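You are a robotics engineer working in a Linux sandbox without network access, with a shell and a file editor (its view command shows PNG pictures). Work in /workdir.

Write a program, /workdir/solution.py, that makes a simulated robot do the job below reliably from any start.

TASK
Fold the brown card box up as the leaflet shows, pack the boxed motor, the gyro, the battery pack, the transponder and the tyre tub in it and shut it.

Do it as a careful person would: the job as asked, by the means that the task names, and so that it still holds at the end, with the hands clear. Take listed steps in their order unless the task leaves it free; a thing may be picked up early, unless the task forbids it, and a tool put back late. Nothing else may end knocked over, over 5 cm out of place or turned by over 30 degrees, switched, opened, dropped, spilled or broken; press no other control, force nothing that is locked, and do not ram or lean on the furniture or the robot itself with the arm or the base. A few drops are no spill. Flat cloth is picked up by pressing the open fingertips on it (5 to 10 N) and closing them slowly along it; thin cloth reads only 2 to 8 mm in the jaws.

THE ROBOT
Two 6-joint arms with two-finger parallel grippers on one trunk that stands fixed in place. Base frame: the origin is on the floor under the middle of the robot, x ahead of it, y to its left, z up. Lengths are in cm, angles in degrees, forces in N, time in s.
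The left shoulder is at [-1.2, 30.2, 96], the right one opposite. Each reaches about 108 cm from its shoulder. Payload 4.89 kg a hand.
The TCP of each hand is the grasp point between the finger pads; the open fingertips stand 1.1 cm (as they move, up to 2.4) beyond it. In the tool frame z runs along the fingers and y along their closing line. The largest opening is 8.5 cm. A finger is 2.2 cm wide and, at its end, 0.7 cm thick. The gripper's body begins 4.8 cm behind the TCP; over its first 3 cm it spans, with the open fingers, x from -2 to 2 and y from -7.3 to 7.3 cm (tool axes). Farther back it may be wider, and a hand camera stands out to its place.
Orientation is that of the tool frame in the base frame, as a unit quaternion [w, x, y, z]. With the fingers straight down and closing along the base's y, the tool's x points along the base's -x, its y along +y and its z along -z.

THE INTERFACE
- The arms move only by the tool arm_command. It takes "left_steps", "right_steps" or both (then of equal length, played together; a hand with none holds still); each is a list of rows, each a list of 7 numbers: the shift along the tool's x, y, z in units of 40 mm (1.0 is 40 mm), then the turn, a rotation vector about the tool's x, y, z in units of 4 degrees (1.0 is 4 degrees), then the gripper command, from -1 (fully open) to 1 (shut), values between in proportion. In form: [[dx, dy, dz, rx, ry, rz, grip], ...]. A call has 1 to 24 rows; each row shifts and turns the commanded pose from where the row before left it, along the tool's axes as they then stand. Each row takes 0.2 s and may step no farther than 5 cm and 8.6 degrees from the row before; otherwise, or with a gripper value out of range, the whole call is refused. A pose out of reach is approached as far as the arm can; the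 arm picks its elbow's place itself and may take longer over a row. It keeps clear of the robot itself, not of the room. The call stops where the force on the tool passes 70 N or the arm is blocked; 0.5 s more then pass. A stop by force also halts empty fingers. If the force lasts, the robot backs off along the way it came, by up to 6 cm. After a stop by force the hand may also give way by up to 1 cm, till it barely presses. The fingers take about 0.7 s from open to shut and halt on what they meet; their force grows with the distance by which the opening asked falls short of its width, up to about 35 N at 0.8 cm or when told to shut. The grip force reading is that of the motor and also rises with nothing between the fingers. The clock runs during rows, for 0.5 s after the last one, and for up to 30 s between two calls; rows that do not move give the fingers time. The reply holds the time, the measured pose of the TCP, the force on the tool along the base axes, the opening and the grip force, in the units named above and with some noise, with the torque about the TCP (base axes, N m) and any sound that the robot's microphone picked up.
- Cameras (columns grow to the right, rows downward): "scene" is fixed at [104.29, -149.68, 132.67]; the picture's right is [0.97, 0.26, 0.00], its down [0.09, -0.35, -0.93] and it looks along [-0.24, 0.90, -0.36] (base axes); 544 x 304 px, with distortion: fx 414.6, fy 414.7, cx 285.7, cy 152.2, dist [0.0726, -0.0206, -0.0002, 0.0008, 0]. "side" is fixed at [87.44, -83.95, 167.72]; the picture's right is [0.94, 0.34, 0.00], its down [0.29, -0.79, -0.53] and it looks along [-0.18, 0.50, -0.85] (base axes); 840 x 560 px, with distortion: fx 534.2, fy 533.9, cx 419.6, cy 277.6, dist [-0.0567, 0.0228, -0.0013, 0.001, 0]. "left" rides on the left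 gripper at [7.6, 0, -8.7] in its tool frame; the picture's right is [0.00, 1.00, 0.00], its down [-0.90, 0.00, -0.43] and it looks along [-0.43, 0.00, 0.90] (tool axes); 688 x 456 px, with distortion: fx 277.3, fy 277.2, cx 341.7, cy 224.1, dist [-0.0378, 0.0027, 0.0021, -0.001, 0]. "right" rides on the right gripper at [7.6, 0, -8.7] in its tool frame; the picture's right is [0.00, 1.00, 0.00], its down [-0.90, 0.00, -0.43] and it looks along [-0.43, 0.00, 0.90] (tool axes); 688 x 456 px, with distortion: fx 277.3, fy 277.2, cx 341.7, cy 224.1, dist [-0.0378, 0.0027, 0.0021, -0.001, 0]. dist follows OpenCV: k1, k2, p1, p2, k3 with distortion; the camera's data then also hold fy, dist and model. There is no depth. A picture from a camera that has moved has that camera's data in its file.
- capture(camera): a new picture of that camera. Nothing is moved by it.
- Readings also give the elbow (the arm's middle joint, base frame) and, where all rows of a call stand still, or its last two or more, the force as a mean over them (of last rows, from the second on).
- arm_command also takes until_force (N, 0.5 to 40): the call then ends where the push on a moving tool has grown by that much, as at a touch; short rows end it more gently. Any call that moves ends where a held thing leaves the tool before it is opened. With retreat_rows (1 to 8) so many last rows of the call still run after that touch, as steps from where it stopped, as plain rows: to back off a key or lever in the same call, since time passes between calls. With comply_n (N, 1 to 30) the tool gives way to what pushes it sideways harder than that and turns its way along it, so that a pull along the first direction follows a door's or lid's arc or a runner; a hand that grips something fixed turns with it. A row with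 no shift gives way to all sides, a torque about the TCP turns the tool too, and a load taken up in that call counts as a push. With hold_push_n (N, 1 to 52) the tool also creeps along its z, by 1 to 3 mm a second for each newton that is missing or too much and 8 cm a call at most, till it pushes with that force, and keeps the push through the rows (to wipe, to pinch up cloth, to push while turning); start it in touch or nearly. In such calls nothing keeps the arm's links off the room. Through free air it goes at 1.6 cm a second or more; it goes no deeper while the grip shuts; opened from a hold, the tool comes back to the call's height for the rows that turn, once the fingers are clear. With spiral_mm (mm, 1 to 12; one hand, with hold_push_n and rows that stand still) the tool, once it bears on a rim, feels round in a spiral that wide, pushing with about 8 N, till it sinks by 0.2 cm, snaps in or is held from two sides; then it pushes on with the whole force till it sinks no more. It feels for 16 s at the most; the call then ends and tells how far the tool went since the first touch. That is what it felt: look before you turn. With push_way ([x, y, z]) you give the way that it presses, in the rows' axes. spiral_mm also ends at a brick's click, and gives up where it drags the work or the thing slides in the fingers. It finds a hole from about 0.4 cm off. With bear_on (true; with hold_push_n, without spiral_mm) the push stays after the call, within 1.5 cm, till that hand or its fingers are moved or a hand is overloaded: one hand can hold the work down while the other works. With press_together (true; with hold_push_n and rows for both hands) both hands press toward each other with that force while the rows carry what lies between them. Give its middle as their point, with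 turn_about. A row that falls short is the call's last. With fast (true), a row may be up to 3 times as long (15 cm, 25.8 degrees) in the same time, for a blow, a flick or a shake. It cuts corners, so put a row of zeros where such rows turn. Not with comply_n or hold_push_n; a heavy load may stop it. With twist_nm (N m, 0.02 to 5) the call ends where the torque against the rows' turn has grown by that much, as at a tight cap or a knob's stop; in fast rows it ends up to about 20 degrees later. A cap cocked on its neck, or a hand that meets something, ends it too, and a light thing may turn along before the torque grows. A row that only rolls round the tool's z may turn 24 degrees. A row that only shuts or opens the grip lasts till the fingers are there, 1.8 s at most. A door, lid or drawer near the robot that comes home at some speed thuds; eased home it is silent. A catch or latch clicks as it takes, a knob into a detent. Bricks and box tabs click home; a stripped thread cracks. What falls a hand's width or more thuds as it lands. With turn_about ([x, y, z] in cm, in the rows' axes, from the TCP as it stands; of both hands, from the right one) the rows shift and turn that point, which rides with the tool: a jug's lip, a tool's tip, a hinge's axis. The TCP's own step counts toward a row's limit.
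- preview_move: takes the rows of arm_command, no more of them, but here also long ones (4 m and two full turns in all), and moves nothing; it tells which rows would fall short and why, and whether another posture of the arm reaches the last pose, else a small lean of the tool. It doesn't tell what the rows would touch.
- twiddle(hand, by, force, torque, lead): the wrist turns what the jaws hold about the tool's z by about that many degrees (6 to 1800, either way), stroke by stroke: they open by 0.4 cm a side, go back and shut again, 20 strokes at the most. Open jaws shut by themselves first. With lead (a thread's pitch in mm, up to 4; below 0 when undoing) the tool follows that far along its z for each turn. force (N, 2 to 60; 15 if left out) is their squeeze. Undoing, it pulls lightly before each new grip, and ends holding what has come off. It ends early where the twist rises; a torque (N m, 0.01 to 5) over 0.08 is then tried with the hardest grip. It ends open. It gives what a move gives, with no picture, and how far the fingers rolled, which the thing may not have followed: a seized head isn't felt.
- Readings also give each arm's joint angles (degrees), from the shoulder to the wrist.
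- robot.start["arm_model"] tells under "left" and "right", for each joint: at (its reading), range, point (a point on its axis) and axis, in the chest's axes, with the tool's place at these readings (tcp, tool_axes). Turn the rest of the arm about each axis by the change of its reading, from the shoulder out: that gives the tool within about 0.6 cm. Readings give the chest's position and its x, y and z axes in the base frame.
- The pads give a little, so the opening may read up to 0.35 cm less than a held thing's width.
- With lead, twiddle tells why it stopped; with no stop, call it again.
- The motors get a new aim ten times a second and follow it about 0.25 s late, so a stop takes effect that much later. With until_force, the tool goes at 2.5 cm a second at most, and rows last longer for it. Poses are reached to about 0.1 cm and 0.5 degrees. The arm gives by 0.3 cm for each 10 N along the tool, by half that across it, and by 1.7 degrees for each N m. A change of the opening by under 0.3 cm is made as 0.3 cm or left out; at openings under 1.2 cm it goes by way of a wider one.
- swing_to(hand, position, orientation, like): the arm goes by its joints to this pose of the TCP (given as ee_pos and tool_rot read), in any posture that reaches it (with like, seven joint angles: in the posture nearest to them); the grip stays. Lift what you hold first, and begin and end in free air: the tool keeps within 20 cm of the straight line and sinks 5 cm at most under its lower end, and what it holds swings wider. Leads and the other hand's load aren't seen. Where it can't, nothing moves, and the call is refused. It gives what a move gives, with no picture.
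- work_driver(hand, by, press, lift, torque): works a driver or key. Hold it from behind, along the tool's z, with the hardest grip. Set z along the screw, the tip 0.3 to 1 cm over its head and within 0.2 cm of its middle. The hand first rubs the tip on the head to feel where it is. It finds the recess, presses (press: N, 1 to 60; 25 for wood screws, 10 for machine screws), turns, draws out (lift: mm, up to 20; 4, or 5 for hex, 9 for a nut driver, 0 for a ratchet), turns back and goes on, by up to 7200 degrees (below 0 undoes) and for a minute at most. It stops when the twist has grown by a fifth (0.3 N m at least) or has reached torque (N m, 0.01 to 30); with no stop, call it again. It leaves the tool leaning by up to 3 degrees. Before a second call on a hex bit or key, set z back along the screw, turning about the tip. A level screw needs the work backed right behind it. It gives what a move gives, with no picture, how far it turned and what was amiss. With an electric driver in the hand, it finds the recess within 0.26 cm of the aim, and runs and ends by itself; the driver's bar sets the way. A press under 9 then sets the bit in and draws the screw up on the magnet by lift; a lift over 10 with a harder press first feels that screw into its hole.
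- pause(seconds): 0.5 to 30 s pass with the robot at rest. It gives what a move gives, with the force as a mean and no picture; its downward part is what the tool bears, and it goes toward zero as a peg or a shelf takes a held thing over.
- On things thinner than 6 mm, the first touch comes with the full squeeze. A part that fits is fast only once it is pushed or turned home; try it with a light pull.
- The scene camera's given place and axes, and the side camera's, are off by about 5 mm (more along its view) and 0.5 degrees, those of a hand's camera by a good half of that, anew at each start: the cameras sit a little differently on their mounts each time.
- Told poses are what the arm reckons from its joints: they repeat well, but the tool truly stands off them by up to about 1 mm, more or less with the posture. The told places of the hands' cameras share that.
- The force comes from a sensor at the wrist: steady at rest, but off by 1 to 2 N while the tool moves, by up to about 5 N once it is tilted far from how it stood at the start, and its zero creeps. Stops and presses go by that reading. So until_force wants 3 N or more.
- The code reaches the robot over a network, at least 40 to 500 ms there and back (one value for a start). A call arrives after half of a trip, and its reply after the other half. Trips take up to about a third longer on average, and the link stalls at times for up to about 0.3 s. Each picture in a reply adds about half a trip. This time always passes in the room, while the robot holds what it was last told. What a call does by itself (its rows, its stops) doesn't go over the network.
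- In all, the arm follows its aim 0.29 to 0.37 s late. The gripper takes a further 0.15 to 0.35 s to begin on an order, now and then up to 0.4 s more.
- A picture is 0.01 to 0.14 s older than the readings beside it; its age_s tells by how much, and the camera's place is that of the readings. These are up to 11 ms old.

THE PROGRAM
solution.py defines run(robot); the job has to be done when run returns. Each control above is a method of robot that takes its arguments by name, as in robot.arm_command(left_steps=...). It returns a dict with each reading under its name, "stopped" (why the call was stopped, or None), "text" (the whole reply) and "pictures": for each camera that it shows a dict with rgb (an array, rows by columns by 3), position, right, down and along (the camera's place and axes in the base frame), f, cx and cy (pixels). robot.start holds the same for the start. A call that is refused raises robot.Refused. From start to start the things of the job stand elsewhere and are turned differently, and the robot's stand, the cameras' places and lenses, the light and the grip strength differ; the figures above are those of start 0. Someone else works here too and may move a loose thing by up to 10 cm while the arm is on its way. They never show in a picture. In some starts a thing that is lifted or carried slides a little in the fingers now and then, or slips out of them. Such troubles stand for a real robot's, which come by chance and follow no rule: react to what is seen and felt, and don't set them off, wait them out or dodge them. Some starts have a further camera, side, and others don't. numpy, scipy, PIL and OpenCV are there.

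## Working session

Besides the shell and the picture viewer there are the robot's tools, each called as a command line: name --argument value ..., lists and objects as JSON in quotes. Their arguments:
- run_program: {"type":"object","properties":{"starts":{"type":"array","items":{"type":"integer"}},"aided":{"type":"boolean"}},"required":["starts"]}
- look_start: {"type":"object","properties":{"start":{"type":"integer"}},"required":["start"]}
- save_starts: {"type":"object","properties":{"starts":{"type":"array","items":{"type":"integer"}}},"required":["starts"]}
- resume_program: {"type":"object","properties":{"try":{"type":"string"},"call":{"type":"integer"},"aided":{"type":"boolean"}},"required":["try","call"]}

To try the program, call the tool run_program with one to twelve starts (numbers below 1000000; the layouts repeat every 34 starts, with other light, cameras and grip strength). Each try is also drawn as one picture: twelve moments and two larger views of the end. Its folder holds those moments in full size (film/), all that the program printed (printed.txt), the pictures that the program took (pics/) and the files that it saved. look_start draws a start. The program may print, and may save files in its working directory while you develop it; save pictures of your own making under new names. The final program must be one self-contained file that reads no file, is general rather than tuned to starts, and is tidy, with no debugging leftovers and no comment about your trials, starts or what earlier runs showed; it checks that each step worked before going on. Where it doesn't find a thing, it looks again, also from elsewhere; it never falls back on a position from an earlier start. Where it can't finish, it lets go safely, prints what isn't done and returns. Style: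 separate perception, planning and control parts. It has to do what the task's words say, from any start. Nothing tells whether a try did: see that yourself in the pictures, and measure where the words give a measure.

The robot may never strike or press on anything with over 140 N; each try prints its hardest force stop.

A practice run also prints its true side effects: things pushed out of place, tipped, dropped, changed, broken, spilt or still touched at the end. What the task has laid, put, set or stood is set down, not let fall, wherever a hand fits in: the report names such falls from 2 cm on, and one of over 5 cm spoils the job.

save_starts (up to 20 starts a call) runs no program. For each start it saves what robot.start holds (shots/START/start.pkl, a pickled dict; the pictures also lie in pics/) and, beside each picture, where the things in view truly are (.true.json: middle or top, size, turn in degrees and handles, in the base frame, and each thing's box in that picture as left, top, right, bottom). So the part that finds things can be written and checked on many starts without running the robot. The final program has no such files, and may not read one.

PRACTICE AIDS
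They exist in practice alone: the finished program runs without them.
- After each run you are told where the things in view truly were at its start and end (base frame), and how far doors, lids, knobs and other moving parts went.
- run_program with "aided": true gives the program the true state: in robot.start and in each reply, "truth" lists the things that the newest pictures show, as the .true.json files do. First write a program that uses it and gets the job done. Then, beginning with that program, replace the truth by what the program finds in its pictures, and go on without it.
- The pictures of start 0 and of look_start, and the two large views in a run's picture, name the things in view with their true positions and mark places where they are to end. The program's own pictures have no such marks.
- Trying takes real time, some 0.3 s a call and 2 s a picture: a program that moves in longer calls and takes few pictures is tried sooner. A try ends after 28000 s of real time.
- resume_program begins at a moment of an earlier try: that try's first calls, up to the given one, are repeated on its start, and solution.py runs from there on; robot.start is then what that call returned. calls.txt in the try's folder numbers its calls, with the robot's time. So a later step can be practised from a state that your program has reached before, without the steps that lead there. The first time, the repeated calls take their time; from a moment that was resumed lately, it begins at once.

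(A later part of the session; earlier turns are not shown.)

```bash
cd /workdir; cat src/h_job.py
```

```text
# ======================================================================================
# The job
# ======================================================================================

TRIES = 8
WIDE_VIEWS = [(25, 22), (72, 22)]
CLOSE_VIEWS = [(86, 32), (14, 32), (86, 12), (14, 12), (50, 14)]


class Job:
    """Keeps what is known of the box and the parts, and takes the steps one by one."""

    def __init__(self, robot):
        self.arms = Arms(robot)
        self.first_pictures = [Picture(camera, shot) for camera, shot in robot.start["pictures"].items() if camera != "side"]
        self.hands = Hands(self.arms, find_room(self.first_pictures))
        self.mounts, self.warmths = {}, {}
        self.box, self.loose, self.offered, self.tidied = None, {}, set(), set()
        self.attempt, self.confirmations = 0, 0
        self.steps = [*FOLDING, *CLOSING]

    @property
    def room(self):
        return self.hands.room

    def loose_blocks(self, without=None):
        return [part.block(place) for part, place in self.loose.items() if part != without]

    def about(self, without=None):
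        """The blocks that the box and the parts take up."""
        return self.loose_blocks(without) + (self.box.blocks() + self.box.load_blocks(without) if self.box else [])

    def unpacked(self):
        return [part for part in PARTS if not self.box or part not in self.box.load]

    def place_of(self, part):
        return self.box.place @ self.box.load[part] if part in self.box.load else self.loose.get(part)

    def book(self, part, place, overhang=0.4):
        """Notes that the part is at this place: packed if it lies well inside the folded box, or else loose."""
        inside = np.linalg.inv(self.box.place) @ place
        self.box.load.pop(part, None)
        self.loose.pop(part, None)
        if self.box.is_locked and stowage_room(part, inside) > -overhang:
            self.box.load[part] = shifted(inside, (CARD - inside[2, 3]) * Z)
        else:
            self.loose[part] = shifted(place, (self.room.top - place[2, 3]) * Z)

    def left_undone(self):
        return ([step.title for step in self.steps if step in FOLDING] + [f"pack the {part.name}" for part in self.unpacked()]
                + [step.title for step in self.steps if step in CLOSING])

    def do_all(self):
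        self.persist(self.settle_in)
        while self.steps[0] in FOLDING:
            self.persist(self.fold)
        self.persist(self.sweep_near)
        self.persist(lambda: self.make_room(self.steps))
        for _ in range(5 * len(PARTS)):
            if not self.persist(self.pack_next):
                break
        if self.unpacked():
            raise Trouble("the parts do not go into the box")
        while self.steps:
            self.persist(self.fold)

    def persist(self, action):
        """Does the action; after a mishap, draws back, looks the table over and tries again."""
        self.confirmations = 0
        for self.attempt in range(TRIES):
            try:
                if self.attempt or self.box is None:
                    self.survey()
                return action()
            except (Trouble, ValueError) as trouble:
                print(f"Mishap: {trouble}.")
                self.hands.withdraw()
        raise Trouble(f"no success in {TRIES} tries")

    # ---- looking -----------------------------------------------------------------------

    def look(self, camera):
        return Picture(camera, self.arms.look(camera), self.mounts.get(camera, np.eye(4)), self.warmths.get(camera))

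    def view(self, target, distance, **options):
        """A list with a picture of the target from about this distance; empty if no camera gets there."""
        blocks = self.about() + [block(self.room.table, (0, 0, 0), (Room.LENGTH, Room.DEPTH, 3))]
        hand = self.hands.go_to_view(target, distance, blocks, **options)
        return [self.look(hand)] if hand else []

    def view_box(self, distance=40.0, **options):
        dots = self.box.dots()
        return self.view((dots.min(0) + dots.max(0)) / 2, distance, **options)

    def survey(self):
        """Looks the table over for the leaflet, the box and the loose parts, and looks closer while one is missing."""
        table = self.room.table
        pictures = [picture for spot in WIDE_VIEWS for picture in self.view(carry(table, (*spot, 0)), 52, wide=table[:3, 0])]
        if self.box is None:
            self.hands.room = find_room(self.first_pictures + pictures)
        elif pictures:
            self.room.leaflet = find_leaflet(pictures, table)
        last, box, sought = self.box, None, list(PARTS) if self.unpacked() else []
        for spot in [*CLOSE_VIEWS, None]:
            box = box or find_box(pictures, self.room, self.box)
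            if box and self.box is None:
                box, _ = calibrate([picture for picture in self.first_pictures if picture.camera in HANDS] + pictures,
                                   self.room, box, self.mounts)
            if box:
                self.box = box
                sought = [part for part in sought if not self.sight(part, pictures, 1.0)]
            missing = [part.name for part in self.unpacked() if part in sought] if box else ["box"]
            if not missing:
                self.confirmations = self.confirmations + 1 if last and gap(last.place, box.place)[0] < 0.8 else 0
                return self.inspect() if self.box.load and self.steps[0] is RAISING else None
            if spot:
                pictures += self.view(carry(table, (*spot, 0)), 36)
        raise Trouble("cannot find the " + " and the ".join(missing))

    def inspect(self):
        """Takes a closer look at the open box and at what lies in it."""
        pictures = self.view(carry(self.box.place, 4 * Y), 30.0)
        self.box = track_box(pictures, self.room, self.box) or self.box
        for part in list(self.box.load):
            self.sight(part, pictures)

    def sight(self, part, pictures, tolerance=0.0):
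        """Books the part where the pictures show it, unless that is within tolerance; returns whether they show it."""
        seen, known = find_part(pictures, self.room, self.box, part, part in self.offered), self.place_of(part)
        if seen is not None and known is not None:
            seen = part.matched(seen, known)
        if seen is not None and (known is None or not is_near(seen, known, tolerance, 12 * tolerance)):
            self.book(part, seen)
        return seen is not None

    def locate(self, part, hand):
        """The part's place as this hand sees it, or else as it is seen from elsewhere."""
        if not (self.sight(part, [self.look(hand)])
                or self.sight(part, self.view(self.place_of(part)[:3, 3], 26.0, unlike=[self.arms.place(hand)]))):
            raise Trouble(f"the {part.name} is not in sight")
        return self.place_of(part)

    def check_place(self, hand):
        """A glance from where the hand is; it is overruled once two surveys running have found the box in its place."""
        if self.confirmations < 2 and has_moved(self.look(hand), self.room, self.box, self.loose_blocks()):
            raise Trouble("the box is not where it was")

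    def check_fold(self, step, outcomes):
        """Sees where the box stands now, and that the panel rests where it should; with more looks if in doubt."""
        self.box, pictures, stands = self.box.folded(step.result), [], []
        middle = (self.box.dots().mean(0) + carry(self.box.motions()[step.panel], PANELS[step.panel].dots).mean(0)) / 2
        for looks, distance in enumerate((35.0, 30.0, 32.0)[:step.looks + 1], 1):
            for picture in self.view(middle, distance, wide=self.box.place[:3, 1], unlike=stands):
                pictures.append(picture)
                stands.append(self.arms.place(picture.camera))
            seen = self.box.folded(fold_state(pictures, self.room, self.box, step.panel, outcomes))
            box = track_box(pictures, self.room, seen) or find_box(pictures, self.room, seen) or find_box(
                pictures, self.room, self.box)
            if box:
                self.box = self.box.at(box.place)
                seen = self.box.folded(fold_state(pictures, self.room, self.box, step.panel, outcomes))
                if step.is_done(seen.folds) and looks >= step.looks:
                    self.box = seen
                    return
        self.box = seen
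        raise Trouble(f"the card has not stayed as it should on trying to {step.title}" if box else "the box is not in sight")

    # ---- making room -------------------------------------------------------------------

    def settle_in(self):
        """Brings the blank to where it can be folded, and has each camera see it from two sides to learn its error."""
        self.make_room(self.steps)
        pictures = []
        for hand in HANDS:
            pictures += self.view_box(38.0, hands=[hand])
            pictures += self.view_box(27.0, hands=[hand], unlike=[self.arms.place(hand)])
        self.box, seen = calibrate(pictures, self.room, self.box, self.mounts)
        if not seen:
            raise Trouble("the box is not where it was")
        self.warmths = usual_warmths(pictures, self.room)

    def make_room(self, steps):
        """Slides the box to where the steps can be done, or as many as possible, and takes the parts out of the way."""
        counts = sorted({len(steps), max(1, len(steps) - 1), 1})[::-1] if self.attempt < TRIES // 2 else [1]
        plans = (plan_place(self.room, self.box, steps[:count]) for count in counts)
        goal, taken = next(filter(None, plans), (None, None))
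        if goal is None:
            raise Trouble(f"no place on the table leaves room to {steps[0].title}")
        for _ in range(6):
            if is_near(self.box.place, goal, 1.0, 2.5):
                break
            route = plan_route(self.room, self.box, goal)
            slide = plan_slide(self.room, self.box, route)
            if slide is None:
                raise Trouble("no hand can slide the box")
            self.clear_away(joined(taken, slide.balls), card_balls(self.box, route))
            self.slide(slide)
        self.clear_away(taken, card_balls(self.box, [self.box.place]))

    def in_the_way(self, part, taken):
        return room_around(self.loose[part][:3, 3], taken)[0] < 0.3

    def clear_away(self, work, card):
        """Parks the parts that lie where the hands will work, or that the card would come up to."""
        for part, place in list(self.loose.items()):
            now, nearest = (room_around(place[:3, 3], (card[0][:count], card[1]))[0] for count in (1, None))
            if self.in_the_way(part, work) or nearest < min(now - 0.7, 1.0):
                goals = self.parking_places(part, place[:3, 3], joined(work, card))
                if not self.move_part(plan_transfers(self.room, part, place, goals, self.about(part), rough=True)):
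                    raise Trouble(f"the {part.name} cannot be taken out of the way")

    def parking_places(self, part, near, taken):
        return parking_places(self.room, self.loose[part], near, taken, [place for each, place in self.loose.items() if each != part])

    def slide(self, slide):
        hand, (_, *path, above) = slide.hand, slide.path
        self.hands.bring(hand, slide.path, self.about(), slide.balls)
        self.check_place(hand)
        if self.box.is_locked:
            self.hands.carry_box(hand, path)
        else:
            self.hands.drag(hand, path, SLIDE_FORCE, step=1.5)
        self.arms.follow(hand, [above], step=2.5)
        self.box = self.box.at(shifted(self.box.place, (path[-1].place - path[0].place)[:3, 3]))
        box = find_box(self.view_box(), self.room, self.box)
        if box is None:
            raise Trouble("the box is not seen after it was slid")
        self.box = box

    # ---- folding -----------------------------------------------------------------------

    def take_up(self, step):
        """Holds the card down, and brings the other hand to the start of the step's path."""
        team = plan_step(self.room, self.box, step)
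        if team is None or any(self.in_the_way(part, team.balls) for part in self.loose):
            self.make_room(self.steps)
            team = plan_step(self.room, self.box, step)
        if team is None:
            raise Trouble(f"the hands have no room to {step.title}")
        holder, hold = other(team.hand), team.hold.moved(self.box.place)
        opening = placed(step.path[:2], self.box.place, team.rolled)
        self.hands.bring(holder, [hold.shifted(HOLD_APPROACH * Z), hold], self.about())
        self.check_place(holder)
        self.hands.take_hold(holder, hold, HOLD_FORCES[step.held])
        if not self.hands.try_travel(team.hand, opening[0], self.about()):
            raise Trouble(f"the {team.hand} arm has no free way")
        self.check_place(team.hand)
        self.arms.follow(team.hand, opening, step=2.5, wait=2)
        self.arms.settle(team.hand)
        return team

    def fold(self):
        step = self.steps[0]
        raised = self.box.folds.get(step.panel, 0)
        work = step.again if step.again and raised > 35 else step
        team, place, outcomes = self.take_up(work), self.box.place, step.outcomes
        try:
            if work.crease and raised < 12:
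                place, stayed = self.hands.lift_edge(team.hand, work.crease, place, team.rolled, work.press, self.attempt)
                if work.pinch and not stayed:
                    raise Trouble("the edge slipped off the finger")
            stroke = placed(work.stroke if work.crease else work.stroke[2:], place, team.rolled)
            self.arms.follow(team.hand, stroke, step=work.pace, angle=3, wait=2)
            pinch, rocking = (placed(path, place, team.rolled) for path in (work.pinch, rocking_stroke()))
            if pinch and self.hands.pinch_home(team.hand, pinch, rocking):
                outcomes = [step.result]
            if team.together:
                self.hands.work_together({hand: placed(path, place) for hand, path in team.together.items()})
        except Trouble as trouble:
            print(f"Mishap: {trouble}.")
            self.hands.withdraw()
        self.check_fold(step, outcomes)
        self.steps.pop(0)

    # ---- packing -----------------------------------------------------------------------

    def move_part(self, transfers):
        """Does the first of the transfers for which the hand has a free way; returns whether there was one."""
        hitches = Counter()
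        for transfer in transfers:
            if hitches[transfer.hand] < 3 and self.hands.reach(transfer.hand, transfer.approach() + transfer.carriage(), self.about()):
                self.carry_out(transfer)
                return True
            hitches[transfer.hand] += 1
        return False

    def carry_out(self, transfer):
        part, hand = transfer.part, transfer.hand
        transfer = corrected(self.room, transfer, self.locate(part, hand), self.about(part))
        if transfer is None:
            raise Trouble(f"the {part.name} does not lie as it seemed to")
        self.hands.bring(hand, transfer.approach() + transfer.carriage(), self.about())
        if self.box.is_locked:
            self.offered.add(part)
        self.hands.transfer(transfer)
        self.book(part, transfer.goal)
        if part in self.box.load:
            self.check_place(hand)
        self.locate(part, hand)

    def packings(self, part, leeway):
        """Ways to put the part into the box, and then ways to bring it to where a hand can do that."""
        start, blocks = self.place_of(part), self.about(part)
        slots = slot_places(self.room, self.box, part, leeway)
        yield from plan_transfers(self.room, part, start, slots, blocks)
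        if part in self.loose:
            stops = self.parking_places(part, (start + self.box.place)[:3, 3] / 2, card_balls(self.box, [self.box.place]))
            yield from plan_fetchings(self.room, part, start, stops, slots, blocks)

    def draw_near(self, part):
        """Draws a part that the fingers cannot get round a little nearer; returns whether a hand could."""
        for _ in range(3):
            start = self.loose[part]
            hand, path = plan_drag(self.room, part, start, self.about(part)) or (None, None)
            if not hand or not self.hands.reach(hand, path, self.about()):
                return False
            if is_near(self.locate(part, hand), start, 0.4, 10.0):
                break
        self.hands.bring(hand, path, self.about())
        self.arms.follow(hand, path[:2], step=1.5)
        self.hands.drag(hand, path[2:-1], DRAG_FORCE, step=0.5)
        self.arms.follow(hand, path[-1:], step=1.5, wait=2)
        self.locate(part, hand)
        return True

    def sweep_near(self):
        """Sweeps the parts that no hand can get at nearer with the box, while that is empty."""
        for part in PARTS:
            for _ in range(3):
                is_far = not self.box.load and not is_in_reach(self.room, part, self.loose[part])
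                sweeping = is_far and plan_sweeping(self.room, self.box, self.loose[part], self.loose_blocks(part))
                if not sweeping:
                    break
                self.slide(sweeping)
                self.survey()

    def pack_next(self):
        """Takes a part toward a slot in the box, the nearest first and the round one last; returns whether one was left."""
        parts = sorted(self.loose, key=lambda part: (part.is_round, gap(self.loose[part], self.box.place)[0]))
        if not parts:
            return False
        for part in [part for part, place in self.box.load.items() if off_slot(part, place) > 1.1 and part not in self.tidied]:
            self.tidied.add(part)
            if self.move_part(self.packings(part, 0.8)):
                return True
        for part in parts:
            if any(self.move_part(self.packings(part, leeway)) for leeway in (0.8, np.inf)):
                return True
            self.book(part, self.loose[part], overhang=1.6)
            if part in self.box.load or self.draw_near(part):
                return True
        raise Trouble(f"no hand can take the {parts[0].name}")


def run(robot):
    job = Job(robot)
    try:
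        job.do_all()
        print("The box is folded, packed and shut.")
    except Trouble as trouble:
        print(f"Stopped: {trouble}. Not done: {'; '.join(job.left_undone())}.")
    finally:
        job.hands.withdraw()
```

```bash
cd /workdir; cat src/d_perception.py
```

```text
# ======================================================================================
# Perception
# ======================================================================================

PALE_WARMTH, CARD_WARMTH = 0.18, 0.41
CARD_COLOUR = 0.44 + 0.26j


class Picture:
    """A camera's picture.

    mount is what the camera stands off the place that the robot tells, and usual_warmth how the table
    has looked to it, if that is known.
    """

    def __init__(self, camera, shot, mount=np.eye(4), usual_warmth=None):
        self.camera, self.rgb, self.usual_warmth = camera, np.asarray(shot["rgb"], np.float32), usual_warmth
        axes = Rotation.from_matrix(np.column_stack([shot["right"], shot["down"], shot["along"]])).as_matrix()
        self.told = pose(shot["position"], axes)
        self.place = self.told @ mount
        self.lens = np.array([[shot["f"], 0, shot["cx"]], [0, shot.get("fy", shot["f"]), shot["cy"]], [0, 0, 1]])
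        self.distortion = np.array(shot.get("dist", np.zeros(5)), float)
        self.tone = np.log(cv2.GaussianBlur(self.rgb, (0, 0), 0.8) + 6)
        red, green, blue = np.moveaxis(self.tone, -1, 0)
        self.warmth = 2 * red - green - blue
        self.lit, self.burnt = self.tone.max(-1) > np.log(75), self.tone.max(-1) > np.log(250)

    @property
    def eye(self):
        return self.place[:3, 3]

    def project(self, points, place=None):
        """The pixels of points in the base frame; NaN for those far outside the view."""
        place = self.place if place is None else place
        x, y, depth = np.moveaxis((points - place[:3, 3]) @ place[:3, :3], -1, 0)
        depth = np.where((depth > 1) & (x * x + y * y < 5 * depth * depth), depth, np.nan)
        x, y = x / depth, y / depth
        k1, k2, p1, p2, k3 = self.distortion
        square = x * x + y * y
        scale = 1 + square * (k1 + square * (k2 + square * k3)) + 2 * (p1 * y + p2 * x)
        return np.stack([x * scale + p2 * square, y * scale + p1 * square], -1) * self.lens.diagonal()[:2] + self.lens[:2, 2]

    def on_level(self, pixels, height):
        """Where the rays through pixels meet the level plane at this height."""
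        flat = cv2.undistortPoints(np.float64(pixels).reshape(-1, 1, 2), self.lens, self.distortion)[:, 0]
        rays = np.column_stack([flat, np.ones(len(flat))]) @ self.place[:3, :3].T
        return self.eye + rays * ((height - self.eye[2]) / np.minimum(rays[:, 2:], -1e-3))

    def over_table(self, room, height=0.0):
        """Which pixels look at the table top, and not at the leaflet."""
        rows, columns = self.lit.shape
        grid = np.stack(np.meshgrid(np.arange(2, columns, 4), np.arange(2, rows, 4)), -1)
        points = self.on_level(grid, room.top + height)
        sheet = hidden(self.eye, points, room.fixtures()[1:])
        mask = ((room.inside(points) > 0.5) & ~sheet).reshape(grid.shape[:2])
        return cv2.resize(np.uint8(mask), (columns, rows), interpolation=cv2.INTER_NEAREST) > 0

    def table_warmth(self, region):
        """The table's warmth, from the two humps that it and the card make among the region's pixels."""
        bins = np.arange(-0.6, 1.4, 0.01)
        counts = np.histogram(self.warmth[region & self.lit], bins)[0] + 1e-3
        humps = np.sqrt(np.convolve(counts, cv2.getGaussianKernel(31, 4)[:, 0], "same"))
        pairs = humps + np.roll(humps, -round(CARD_WARMTH * 100))
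        expected, spread = (PALE_WARMTH, 0.7) if self.usual_warmth is None else (self.usual_warmth, 0.25)
        return bins[np.argmax(pairs * np.exp(-((bins[:-1] - expected) / spread) ** 2))]

    def colour(self, room):
        """Each pixel's colour against the table's, as a complex number: its angle is the hue, its size the vividness."""
        region = self.over_table(room)
        plain = region & self.lit & (np.abs(self.warmth - self.table_warmth(region)) < 0.08)
        colour = self.warmth + 1j * 3 ** 0.5 * (self.tone[..., 1] - self.tone[..., 2])
        return colour - colour[plain].mean() if plain.sum() > 200 else colour * 0

    def cool(self, room):
        """Which pixels are too cool in colour to be card."""
        return self.lit & (self.warmth < self.table_warmth(self.over_table(room)) + 0.05)

    def cardness(self, room):
        """1 where the card lies before the table, -1 on the bare table (less in deep shade), 0 where it cannot be told."""
        region = self.over_table(room) & self.lit
        share = (self.warmth - self.table_warmth(region)) / CARD_WARMTH
        green, plain = self.tone[..., 1], region & (np.abs(share) < 0.2)
        shaded = green < (np.percentile(green[plain], 70) if plain.any() else 0) + np.log(0.62)
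        return np.float32(np.clip(4 * share - 2, np.where(shaded, -0.7, -1), 1) * (region & (share > -1) & (share < 2.6)))


def usual_warmths(pictures, room):
    """How warm the table looks to each camera, from pictures that show both it and the card."""
    return {camera: np.median([picture.table_warmth(picture.over_table(room)) for picture in pictures if picture.camera == camera])
            for camera in {picture.camera for picture in pictures}}


def sample(image, pixels):
    """The image's values at pixels; NaN outside it."""
    flat = np.float32(np.nan_to_num(pixels, nan=-9)).reshape(-1, 2)
    padded = np.resize(flat, (len(flat) // 1000 + 1, 1000, 2))
    values = cv2.remap(np.float32(image), padded, None, cv2.INTER_LINEAR, borderValue=(np.nan,) * 4)
    return values.reshape(-1, *image.shape[2:])[:len(flat)].reshape(*pixels.shape[:-1], *image.shape[2:])


def hidden(eye, points, blocks, short=0.0):
    """Which points lie behind one of the blocks, by more than short, when seen from eye."""
    result = np.zeros(len(points), bool)
    ends = 1 - short / np.linalg.norm(points - eye, axis=1)
    for place, half in blocks:
        start, rays = (eye - place[:3, 3]) @ place[:3, :3], (points - eye) @ place[:3, :3] + 1e-12
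        first, second = (-half - start) / rays, (half - start) / rays
        enters, leaves = np.minimum(first, second).max(1), np.maximum(first, second).min(1)
        result |= (enters < leaves) & (enters > 0) & (enters < ends)
    return result


def across(picture, points, directions):
    """The pixels of points on edges, and the picture's directions across these edges."""
    pixels = picture.project(points)
    along = picture.project(points + 0.1 * directions) - pixels
    return pixels, along[..., ::-1] * (1, -1) / (np.linalg.norm(along, axis=-1, keepdims=True) + 1e-9)


def contrast(picture, points, directions):
    """How plainly an edge runs through each point, from 0 to 1; NaN where the point is not in sight."""
    pixels, normals = across(picture, points, directions)
    tones = sample(picture.tone, pixels[..., None, :] + np.arange(-2.5, 3)[:, None] * normals[..., None, :])
    steps = np.abs(tones[..., 2:, :] - tones[..., :-2, :]).max((-1, -2))
    return np.where(tones.max((-1, -2)) > np.log(60), np.tanh(steps / 0.25), np.nan)


def nearest_drop(image, pixels, normals, reach):
    """Along each normal, where the image falls off most steeply, and by how much."""
    offsets = np.arange(-reach - 2, reach + 2.1, 0.5)
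    values = sample(image, pixels[:, None] + offsets[:, None] * normals[:, None])
    drops = np.nan_to_num(values[:, :-6] - values[:, 6:])
    weights = np.maximum(drops - 0.6 * drops.max(1, keepdims=True), 0)
    weights *= np.abs(np.arange(drops.shape[1]) - drops.argmax(1)[:, None]) <= 4
    found = weights @ offsets[3:-3] / (weights.sum(1) + 1e-9)
    return pixels + found[:, None] * normals, drops.max(1)


def best_place(place, points, scores, spans, steps):
    """Of the places on a grid of shifts and turns about place, that where the points score best."""
    along, aside, angles = (np.linspace(-span, span, 1 + 2 * round(span / step)) for span, step in zip(spans, steps))
    shifts = np.array(list(itertools.product(along, aside, [0])))
    best = (-np.inf, None)
    for angle in angles:
        found = scores(carry(place, shifts.reshape(-1, *[1] * (points.ndim - 1), 3) + points @ turn(Z, angle).T))
        if found.max() > best[0]:
            best = (found.max(), (*shifts[found.argmax(), :2], angle))
    return moved_on_table(place, best[1])


# ---- the table and the leaflet ---------------------------------------------------------

def paleness(picture):
    return picture.tone[..., 1] - 0.8 * picture.warmth


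def find_table(pictures):
    """The table's frame, from the pale rectangle of its size that stands out best in a view from above."""
    span = np.arange(-160.0, 161.0)
    points = np.stack([*np.meshgrid(span, span), np.full((len(span),) * 2, TABLE_HEIGHT)], -1)
    rims = np.zeros(points.shape[:2])
    for picture in pictures:
        pixels = picture.project(points)
        seen = np.where(sample(picture.lit, pixels) > 0.9, sample(paleness(picture), pixels), np.nan)
        slopes = np.nan_to_num(np.gradient(seen))
        slopes /= np.linalg.norm(slopes, axis=0) + 0.1
        rims -= np.gradient(slopes[0], axis=0) + np.gradient(slopes[1], axis=1)
    best = (-np.inf, None)
    for angle in np.arange(-180.0, 180.0):
        turned = cv2.warpAffine(rims, cv2.getRotationMatrix2D((160, 160), angle, 1), rims.shape)
        scores = cv2.boxFilter(turned, -1, (int(Room.LENGTH), int(Room.DEPTH)), anchor=(0, 0))[160:210, 80:220]
        row, column = np.unravel_index(scores.argmax(), scores.shape)
        if scores.max() > best[0]:
            best = (scores.max(), pose(TABLE_HEIGHT * Z, turn(Z, angle)) @ pose((column - 80.5, row - 0.5, 0)))
    return refine_table(pictures, best[1])


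def refine_table(pictures, table):
    """Fits the table's front edge and ends as the cameras above the table top show them."""
    corners = [(0, 0, 0), (Room.LENGTH, 0, 0), (Room.LENGTH, Room.DEPTH, 0), (0, Room.DEPTH, 0)]
    rim, directions = border(corners, 1.0)
    outward = np.cross(directions, Z)
    for reach in (14, 6, 3):
        marks = []
        for picture in pictures:
            behind = ((carry(np.linalg.inv(table), picture.eye) - rim) * outward).sum(1) < 0
            used = behind & (outward[:, 1] < 0.5) & (outward[:, 0] < 0.5)
            pixels, normals = across(picture, carry(table, rim[used]), directions[used] @ table[:3, :3].T)
            found, drops = nearest_drop(paleness(picture), pixels, -normals, reach)
            fine = (drops > 0.2) & (sample(picture.lit, found - 3 * normals) > 0.5)
            marks.append((picture, rim[used][fine], found[fine], normals[fine]))

        def misfit(change):
            return np.concatenate([change / 20, *(
                np.nan_to_num(((picture.project(carry(moved_on_table(table, change), points)) - found) * normals).sum(1))
                for picture, points, found, normals in marks)])

        table = moved_on_table(table, least_squares(misfit, np.zeros(3), loss="cauchy", f_scale=reach / 3).x)
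    return table


def find_leaflet(pictures, table):
    """The foot of the leaflet: a sheet, whiter than the table, that leans toward the wall."""
    width, height = Room.LEAFLET_SIZE
    rim, directions = border([(-width / 2, 0, 0), (width / 2, 0, 0), (width / 2, 0, height), (-width / 2, 0, height)], 1.5)
    margin = np.cross(directions, -Y)
    sheet = np.stack([rim - 0.6 * margin, rim + 0.9 * margin])[:, rim[:, 2] < 12] @ turn(X, -Room.LEAFLET_LEAN).T
    foot = table @ pose((Room.LENGTH / 2, 0.68 * Room.DEPTH, 0))
    paper = [np.where(picture.lit, np.clip(-picture.colour(Room(table, foot)).imag / 0.15, 0, 1), np.nan)
             for picture in pictures]

    def scores(points):
        pairs = [sample(image, picture.project(points)) for picture, image in zip(pictures, paper)]
        return sum(np.nan_to_num(pair[:, 0] - pair[:, 1]).sum(1) for pair in pairs)

    for spans, steps in (((26, 8, 12), (1.3, 1.0, 3.0)), ((1.5, 1.5, 3), (0.5, 0.3, 1.0))):
        foot = best_place(foot, sheet, scores, spans, steps)
    return foot


def find_room(pictures):
    table = find_table(pictures)
    return Room(table, find_leaflet(pictures, table))


# ---- the box ---------------------------------------------------------------------------

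def card_scores(pictures, images):
    """Scores rows of points by how many of them are seen on card rather than on the bare table."""
    def scores(points):
        return sum(np.nan_to_num(sample(image, picture.project(points))).sum(-1) for picture, image in zip(pictures, images))
    return scores


def outline_marks(picture, cardness, box, reach):
    """Points of the box that stand out against the table, their pixels, the ways out there, and their slack."""
    motions, covered, rims, slack = box.motions(), np.zeros(cardness.shape, np.uint8), [], []
    for name, panel in PANELS.items():
        points, directions = panel.rim
        faces = carry(motions[name], np.stack([points - CREASE_HEIGHT * Z, points + CREASE_HEIGHT * Z]))
        pixels, normals = across(picture, faces, directions @ motions[name][:3, :3].T)
        rims.append((faces, pixels, normals[0]))
        slack += list(1 + (faces[0, :, 2] - box.place[2, 3]) * (0.1 if box.is_locked and name not in hanging_on("back") else 0.7))
        known = pixels[np.isfinite(pixels).all(-1)]
        if len(known):
            cv2.fillConvexPoly(covered, cv2.convexHull(np.int32(16 * known)), 1, shift=4)
    faces, pixels, normals = (np.concatenate(column, -2) for column in zip(*rims))
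    normals *= np.sign(sample(covered, pixels.mean(0) - 5 * normals) - sample(covered, pixels.mean(0) + 5 * normals))[:, None]
    outer = np.int64(((pixels[1] - pixels[0]) * normals).sum(1) > 0), np.arange(len(normals))
    points, pixels = faces[outer], pixels[outer]
    found, _ = nearest_drop(picture.warmth, pixels, normals, reach)
    fine = ((sample(covered, pixels + 2 * normals) < 0.5) & (sample(cardness, found + 3.5 * normals) < -0.5)
            & (sample(cardness, found - 4 * normals) > 0.5))
    return carry(np.linalg.inv(box.place), points[fine]), found[fine], normals[fine], np.array(slack)[fine]


def fit_box(pictures, images, box, doubt=1.0, mounts=None):
    """Moves the box, whose place has this doubt, till its outline lies on the pictures'.

    Returns it and how many points bear it out. With mounts, a dict by camera, the cameras' own errors are
    fitted too, and written into it.
    """
    cameras = sorted({picture.camera for picture in pictures}) if mounts is not None else []
    spread = np.array([doubt, doubt, 2 * doubt, 0.7] + [0.3] * 6 * len(cameras))
    change, start = np.zeros(len(spread)), box.place

    def mounts_after(change):
        return {camera: pose(error[:3], Rotation.from_rotvec(error[3:], degrees=True).as_matrix())
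                for camera, error in zip(cameras, change[4:].reshape(-1, 6))}

    def misses(change):
        place, errors = moved_on_table(start, change), mounts_after(change)
        for picture, (points, found, normals, slack) in zip(pictures, marks):
            pixels = picture.project(carry(place, points), picture.told @ errors[picture.camera] if cameras else None)
            yield np.nan_to_num(((pixels - found) * normals).sum(1) + change[3]) / slack

    def misfit(change, scale):
        return np.concatenate([change / spread, *(
            np.sign(miss) * scale * np.sqrt(np.log1p((miss / scale) ** 2) / (3 + len(miss) / 15)) for miss in misses(change))])

    for reach in (24, 12, 5, 3):
        marks = [outline_marks(picture, image, box, reach) for picture, image in zip(pictures, images)]
        change = least_squares(misfit, change, args=(reach / 3,)).x
        box = box.at(moved_on_table(start, change))
        if cameras:
            mounts.update(mounts_after(change))
            for picture in pictures:
                picture.place = picture.told @ mounts[picture.camera]
    return box, sum(int((np.abs(miss) < 1.5).sum()) for miss in misses(change))


def agreement(pictures, images, box, clutter=()):
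    """How many points of the box show card, and how many points of the table give the lie to the box's place."""
    dots = box.dots()
    under = dots[dots[:, 2] < box.place[2, 3] + 1.0]
    around = carry(box.place, list(itertools.product(np.arange(-22.0, 23, 2), np.arange(-26.0, 39, 2), [0])))
    card, things = ([(place, half + max(1.2, 0.4 * (place - box.place)[2, 3])) for place, half in blocks]
                    for blocks in (box.blocks(), [*box.load_blocks(), *clutter]))
    right = wrong = 0
    for picture, image in zip(pictures, images):
        covered = sample(image, picture.project(under[~hidden(picture.eye, under, things)]))
        beside = sample(image, picture.project(around[~hidden(picture.eye, around, card + things)]))
        right += (sample(image, picture.project(dots)) > 0.5).sum()
        wrong += (covered < -0.8).sum() + (beside > 0.8).sum()
    return right, wrong


def box_is_seen(pictures, images, box):
    right, wrong = agreement(pictures, images, box)
    return right > max(12, 8 * wrong)


def track_box(pictures, room, box):
    """The box as the pictures show it near its last place, or None if it is not there."""
    images = [picture.cardness(room) for picture in pictures]
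    box, support = fit_box(pictures, images, box, 0.5)
    return box if support > 30 and box_is_seen(pictures, images, box) else None


def has_moved(picture, room, box, clutter):
    """Whether the picture gives the lie to the box's place; clutter holds the blocks of the things about it."""
    images = [picture.cardness(room)]
    fitted, support = fit_box([picture], images, box)
    right, wrong = agreement([picture], images, fitted if support > 30 else box, clutter)
    return wrong > 4 + 0.025 * right or (support > 30 and gap(fitted.place, box.place)[0] > 1.3)


def calibrate(pictures, room, box, mounts):
    """Fits the box and the hand cameras' errors together; returns the box and whether the pictures bear it out."""
    images, fitted = [picture.cardness(room) for picture in pictures], {}
    box, support = fit_box(pictures, images, box, mounts=fitted)
    seen = support > 100 and box_is_seen(pictures, images, box)
    if seen:
        mounts.update(fitted)
    return box, seen


def find_box(pictures, room, last=None):
    """The box, in a wide circle round where it last was, or else as a flat blank anywhere on the table; or None."""
    images, box = [picture.cardness(room) for picture in pictures], last or Box(np.eye(4))
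    scores, dots = card_scores(pictures, images), box.at(np.eye(4)).dots()
    middle = (dots.min(0) + dots.max(0)) / 2 * (1, 1, 0)
    start = last.place @ pose(middle) if last else room.table @ pose((Room.LENGTH / 2, 0.38 * Room.DEPTH, 0))
    place = best_place(start, dots[::2] - middle, scores, (21, 21, 70) if last else (42, 18, 180), (3, 3, 10))
    nears = [best_place(moved_on_table(place, (0, 0, angle)), dots - middle, scores, (4, 4, 10), (0.8, 0.8, 2)) @ pose(-middle)
             for angle in ((0,) if last else (0, 180))]
    fits = [fit_box(pictures, images, box.at(near)) for near in nears + ([last.place] if last else [])]
    fits = [(support, box) for box, support in fits if support > 40 and box_is_seen(pictures, images, box)]
    return max(fits, key=lambda fit: fit[0])[1] if fits else None


def fold_state(pictures, room, box, name, outcomes):
    """That one of the outcomes for which the pictures best bear out the panel and all that hangs on it.

    Its edges should show, it should not lie where the table is seen, and it should not hide packed parts that are seen.
    """
    moving, images = hanging_on(name), [picture.cardness(room) for picture in pictures]
    tops = np.reshape([carry(box.place @ place, 0.7 * part.waist + 0.6 * part.size[2] * Z)[::2][:8]
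                       for part, place in box.load.items()], (-1, 3))
    shown = [tops[(sample(picture.cool(room), picture.project(tops)) > 0.5)] for picture in pictures]

    def score(folds):
        folded, total = box.folded(folds), 0.0
        motions, blocks = folded.motions(), folded.blocks()
        edges = np.concatenate([carry(motions[each], PANELS[each].free_rim[0]) for each in moving])
        along = np.concatenate([PANELS[each].free_rim[1] @ motions[each][:3, :3].T for each in moving])
        dots = np.concatenate([carry(motions[each], PANELS[each].dots) for each in moving])
        for picture, image, points in zip(pictures, images, shown):
            plain = np.where(hidden(picture.eye, edges, blocks, 0.8), np.nan, contrast(picture, edges, along))
            total += np.nansum(plain - 0.45) / len(edges) - (sample(image, picture.project(dots)) < -0.8).mean()
            total -= hidden(picture.eye, points, blocks).sum() / 25
        return total

    return max(outcomes, key=score)


# ---- the parts -------------------------------------------------------------------------

def has_hue(colour, part, leeway=0.0):
    hue = np.angle(colour, deg=True) % 360
    return (hue > part.hues[0] - leeway) & (hue < part.hues[1] + leeway)


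def part_colour(picture, colour, part):
    """How far each pixel's colour goes toward the part's, and whether it has its hue; burnt-out hues are less sure."""
    return (colour * np.exp(-1j * np.radians(np.mean(part.hues)))).real, has_hue(colour, part, 15 * picture.burnt)


def colour_blobs(picture, room, part):
    """The pixels of each patch of the part's colour that stands by itself over the table."""
    def disc(radius):
        return cv2.getStructuringElement(cv2.MORPH_ELLIPSE, (3 + 2 * int(radius * pixels_per_cm),) * 2)

    colour, bright = picture.colour(room), picture.tone.max(-1) > np.log(45)
    likeness, region = part_colour(picture, colour, part)
    region &= picture.over_table(room, part.size[2] / 2) & bright
    telling = bright & ~picture.burnt & (np.abs(colour) > 0.6 * part.vividness)
    pixels_per_cm = picture.lens[0, 0] / (picture.eye[2] - room.top - part.size[2])
    for share, joint in ((1.0, 0.3), (0.6, 0.3), (0.6, 0.6), (0.35, 0.5)):
        mask = region & (likeness > share * part.vividness)
        _, labels, stats, _ = cv2.connectedComponentsWithStats(cv2.dilate(np.uint8(mask), disc(joint)))
        areas = stats[:, cv2.CC_STAT_AREA] / pixels_per_cm ** 2
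        for label in np.flatnonzero((areas > 2) & (areas < 90)):
            patch = labels == label
            own, around = patch & mask, (cv2.dilate(np.uint8(patch), disc(1.1 - joint)) > 0) & ~patch
            plain = picture.lit & (likeness < 0.45 * np.median(likeness[own]))
            is_other = (patch & telling).sum() > 0.1 * own.sum() and not has_hue(colour[patch & telling].mean(), part)
            if plain[around].mean() > 0.75 and not is_other:
                yield np.argwhere(own)[:, ::-1]


def find_loose(picture, room, part):
    """The place of the part's foot on the table and by how much it may be off, or None."""
    ways = np.array([heading(angle)[:2] for angle in range(0, 360, 15)])
    best = (None, np.inf)
    for blob in colour_blobs(picture, room, part):
        extent = (blob @ ways.T).max(0)
        middle = picture.on_level(blob.mean(0), room.top + part.size[2] / 2)[0]
        scale = np.dot(middle - picture.eye, picture.place[:3, 2]) / picture.lens[0, 0]
        start = pose((*middle[:2], room.top))

        def misfit(change):
            pixels = picture.project(carry(moved_on_table(start, change), part.corners))
            return np.nan_to_num((pixels @ ways.T).max(0) - extent, nan=99) * scale

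        for angle in (0, 45, 90, 135):
            fit = least_squares(misfit, (0, 0, angle), x_scale=(1, 1, 20), max_nfev=20)
            doubt = np.sqrt(np.mean(fit.fun ** 2)) + scale
            if doubt < min(best[1], 0.5 + 1.5 * scale):
                best = (moved_on_table(start, fit.x), doubt)
    return best if np.isfinite(best[1]) else None


def find_packed(picture, room, box, part):
    """The place of the part's foot on the box's floor, by its colour and its white label, and its doubt; or None."""
    colour = picture.colour(room)
    floor = sample(np.dstack([colour.real, colour.imag, picture.tone[..., ::2]]),
                   picture.project(carry(box.place, PANELS["floor"].dots)))
    is_card = (floor[:, 2] > np.log(70)) & (np.abs(floor[:, :2] @ (1, 1j) - CARD_COLOUR) < 0.45)
    if is_card.mean() < 0.3:
        return None
    warmth, greenness, red, blue = np.median(floor[is_card], 0)
    colour += CARD_COLOUR - complex(warmth, greenness)
    likeness, right_hue = part_colour(picture, colour, part)
    light = np.clip(picture.tone.max(-1) - red, -1, 0.2)
    own = (right_hue & (likeness > 0.7 * part.vividness)) * np.clip(4 * np.abs(colour - CARD_COLOUR) - 1.0, 0, 1)
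    white = (np.abs(colour) < 1.0) * np.clip(4 * (picture.tone[..., 2] - blue) - 1.4, 0, 1)
    image = np.dstack([own, white, np.maximum(own, white), light])
    top, ring = np.concatenate([part.outline(-0.2), part.outline(-0.8)]) + part.size[2] * Z, part.outline(0.2)
    points = np.concatenate([top, ring, ring + part.size[2] * Z])

    def scores(points):
        values = np.nan_to_num(sample(image, picture.project(points)))
        own, white, filled, light = values[:, :len(top)].mean(1).T
        spilled = values[:, len(top):, 2].reshape(len(points), 2, -1).min(1).mean(1)
        return 2 * np.minimum(own, 0.15) + 2 * np.minimum(white, 0.1) + filled + 0.5 * light - 0.6 * spilled

    place, spin = shifted(box.place, CARD * Z), 0 if part.is_round else 1
    for spans, steps in (((8, 6, 90 * spin), (0.4, 0.4, 10)), ((0.6, 0.6, 8 * spin), (0.1, 0.1, 2))):
        place = best_place(place, points, scores, spans, steps)
    score = scores(carry(place, points)[None])[0]
    return (place, 1.6 - score + gap(place, picture.place)[0] / picture.lens[0, 0]) if score > 1.38 else None


def find_part(pictures, room, box, part, may_be_packed):
    """The part's place, on the table or perhaps in the box, from the picture that shows it best; or None."""
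    sightings = [may_be_packed and find_packed(picture, room, box, part) or find_loose(picture, room, part)
                 for picture in pictures]
    for place, _ in sorted(filter(None, sightings), key=lambda sighting: sighting[1]):
        if may_be_packed or block_clearance((place[None, None, :3, 3], 0.0), box.blocks())[0] > 0.8:
            return place
    return None
```

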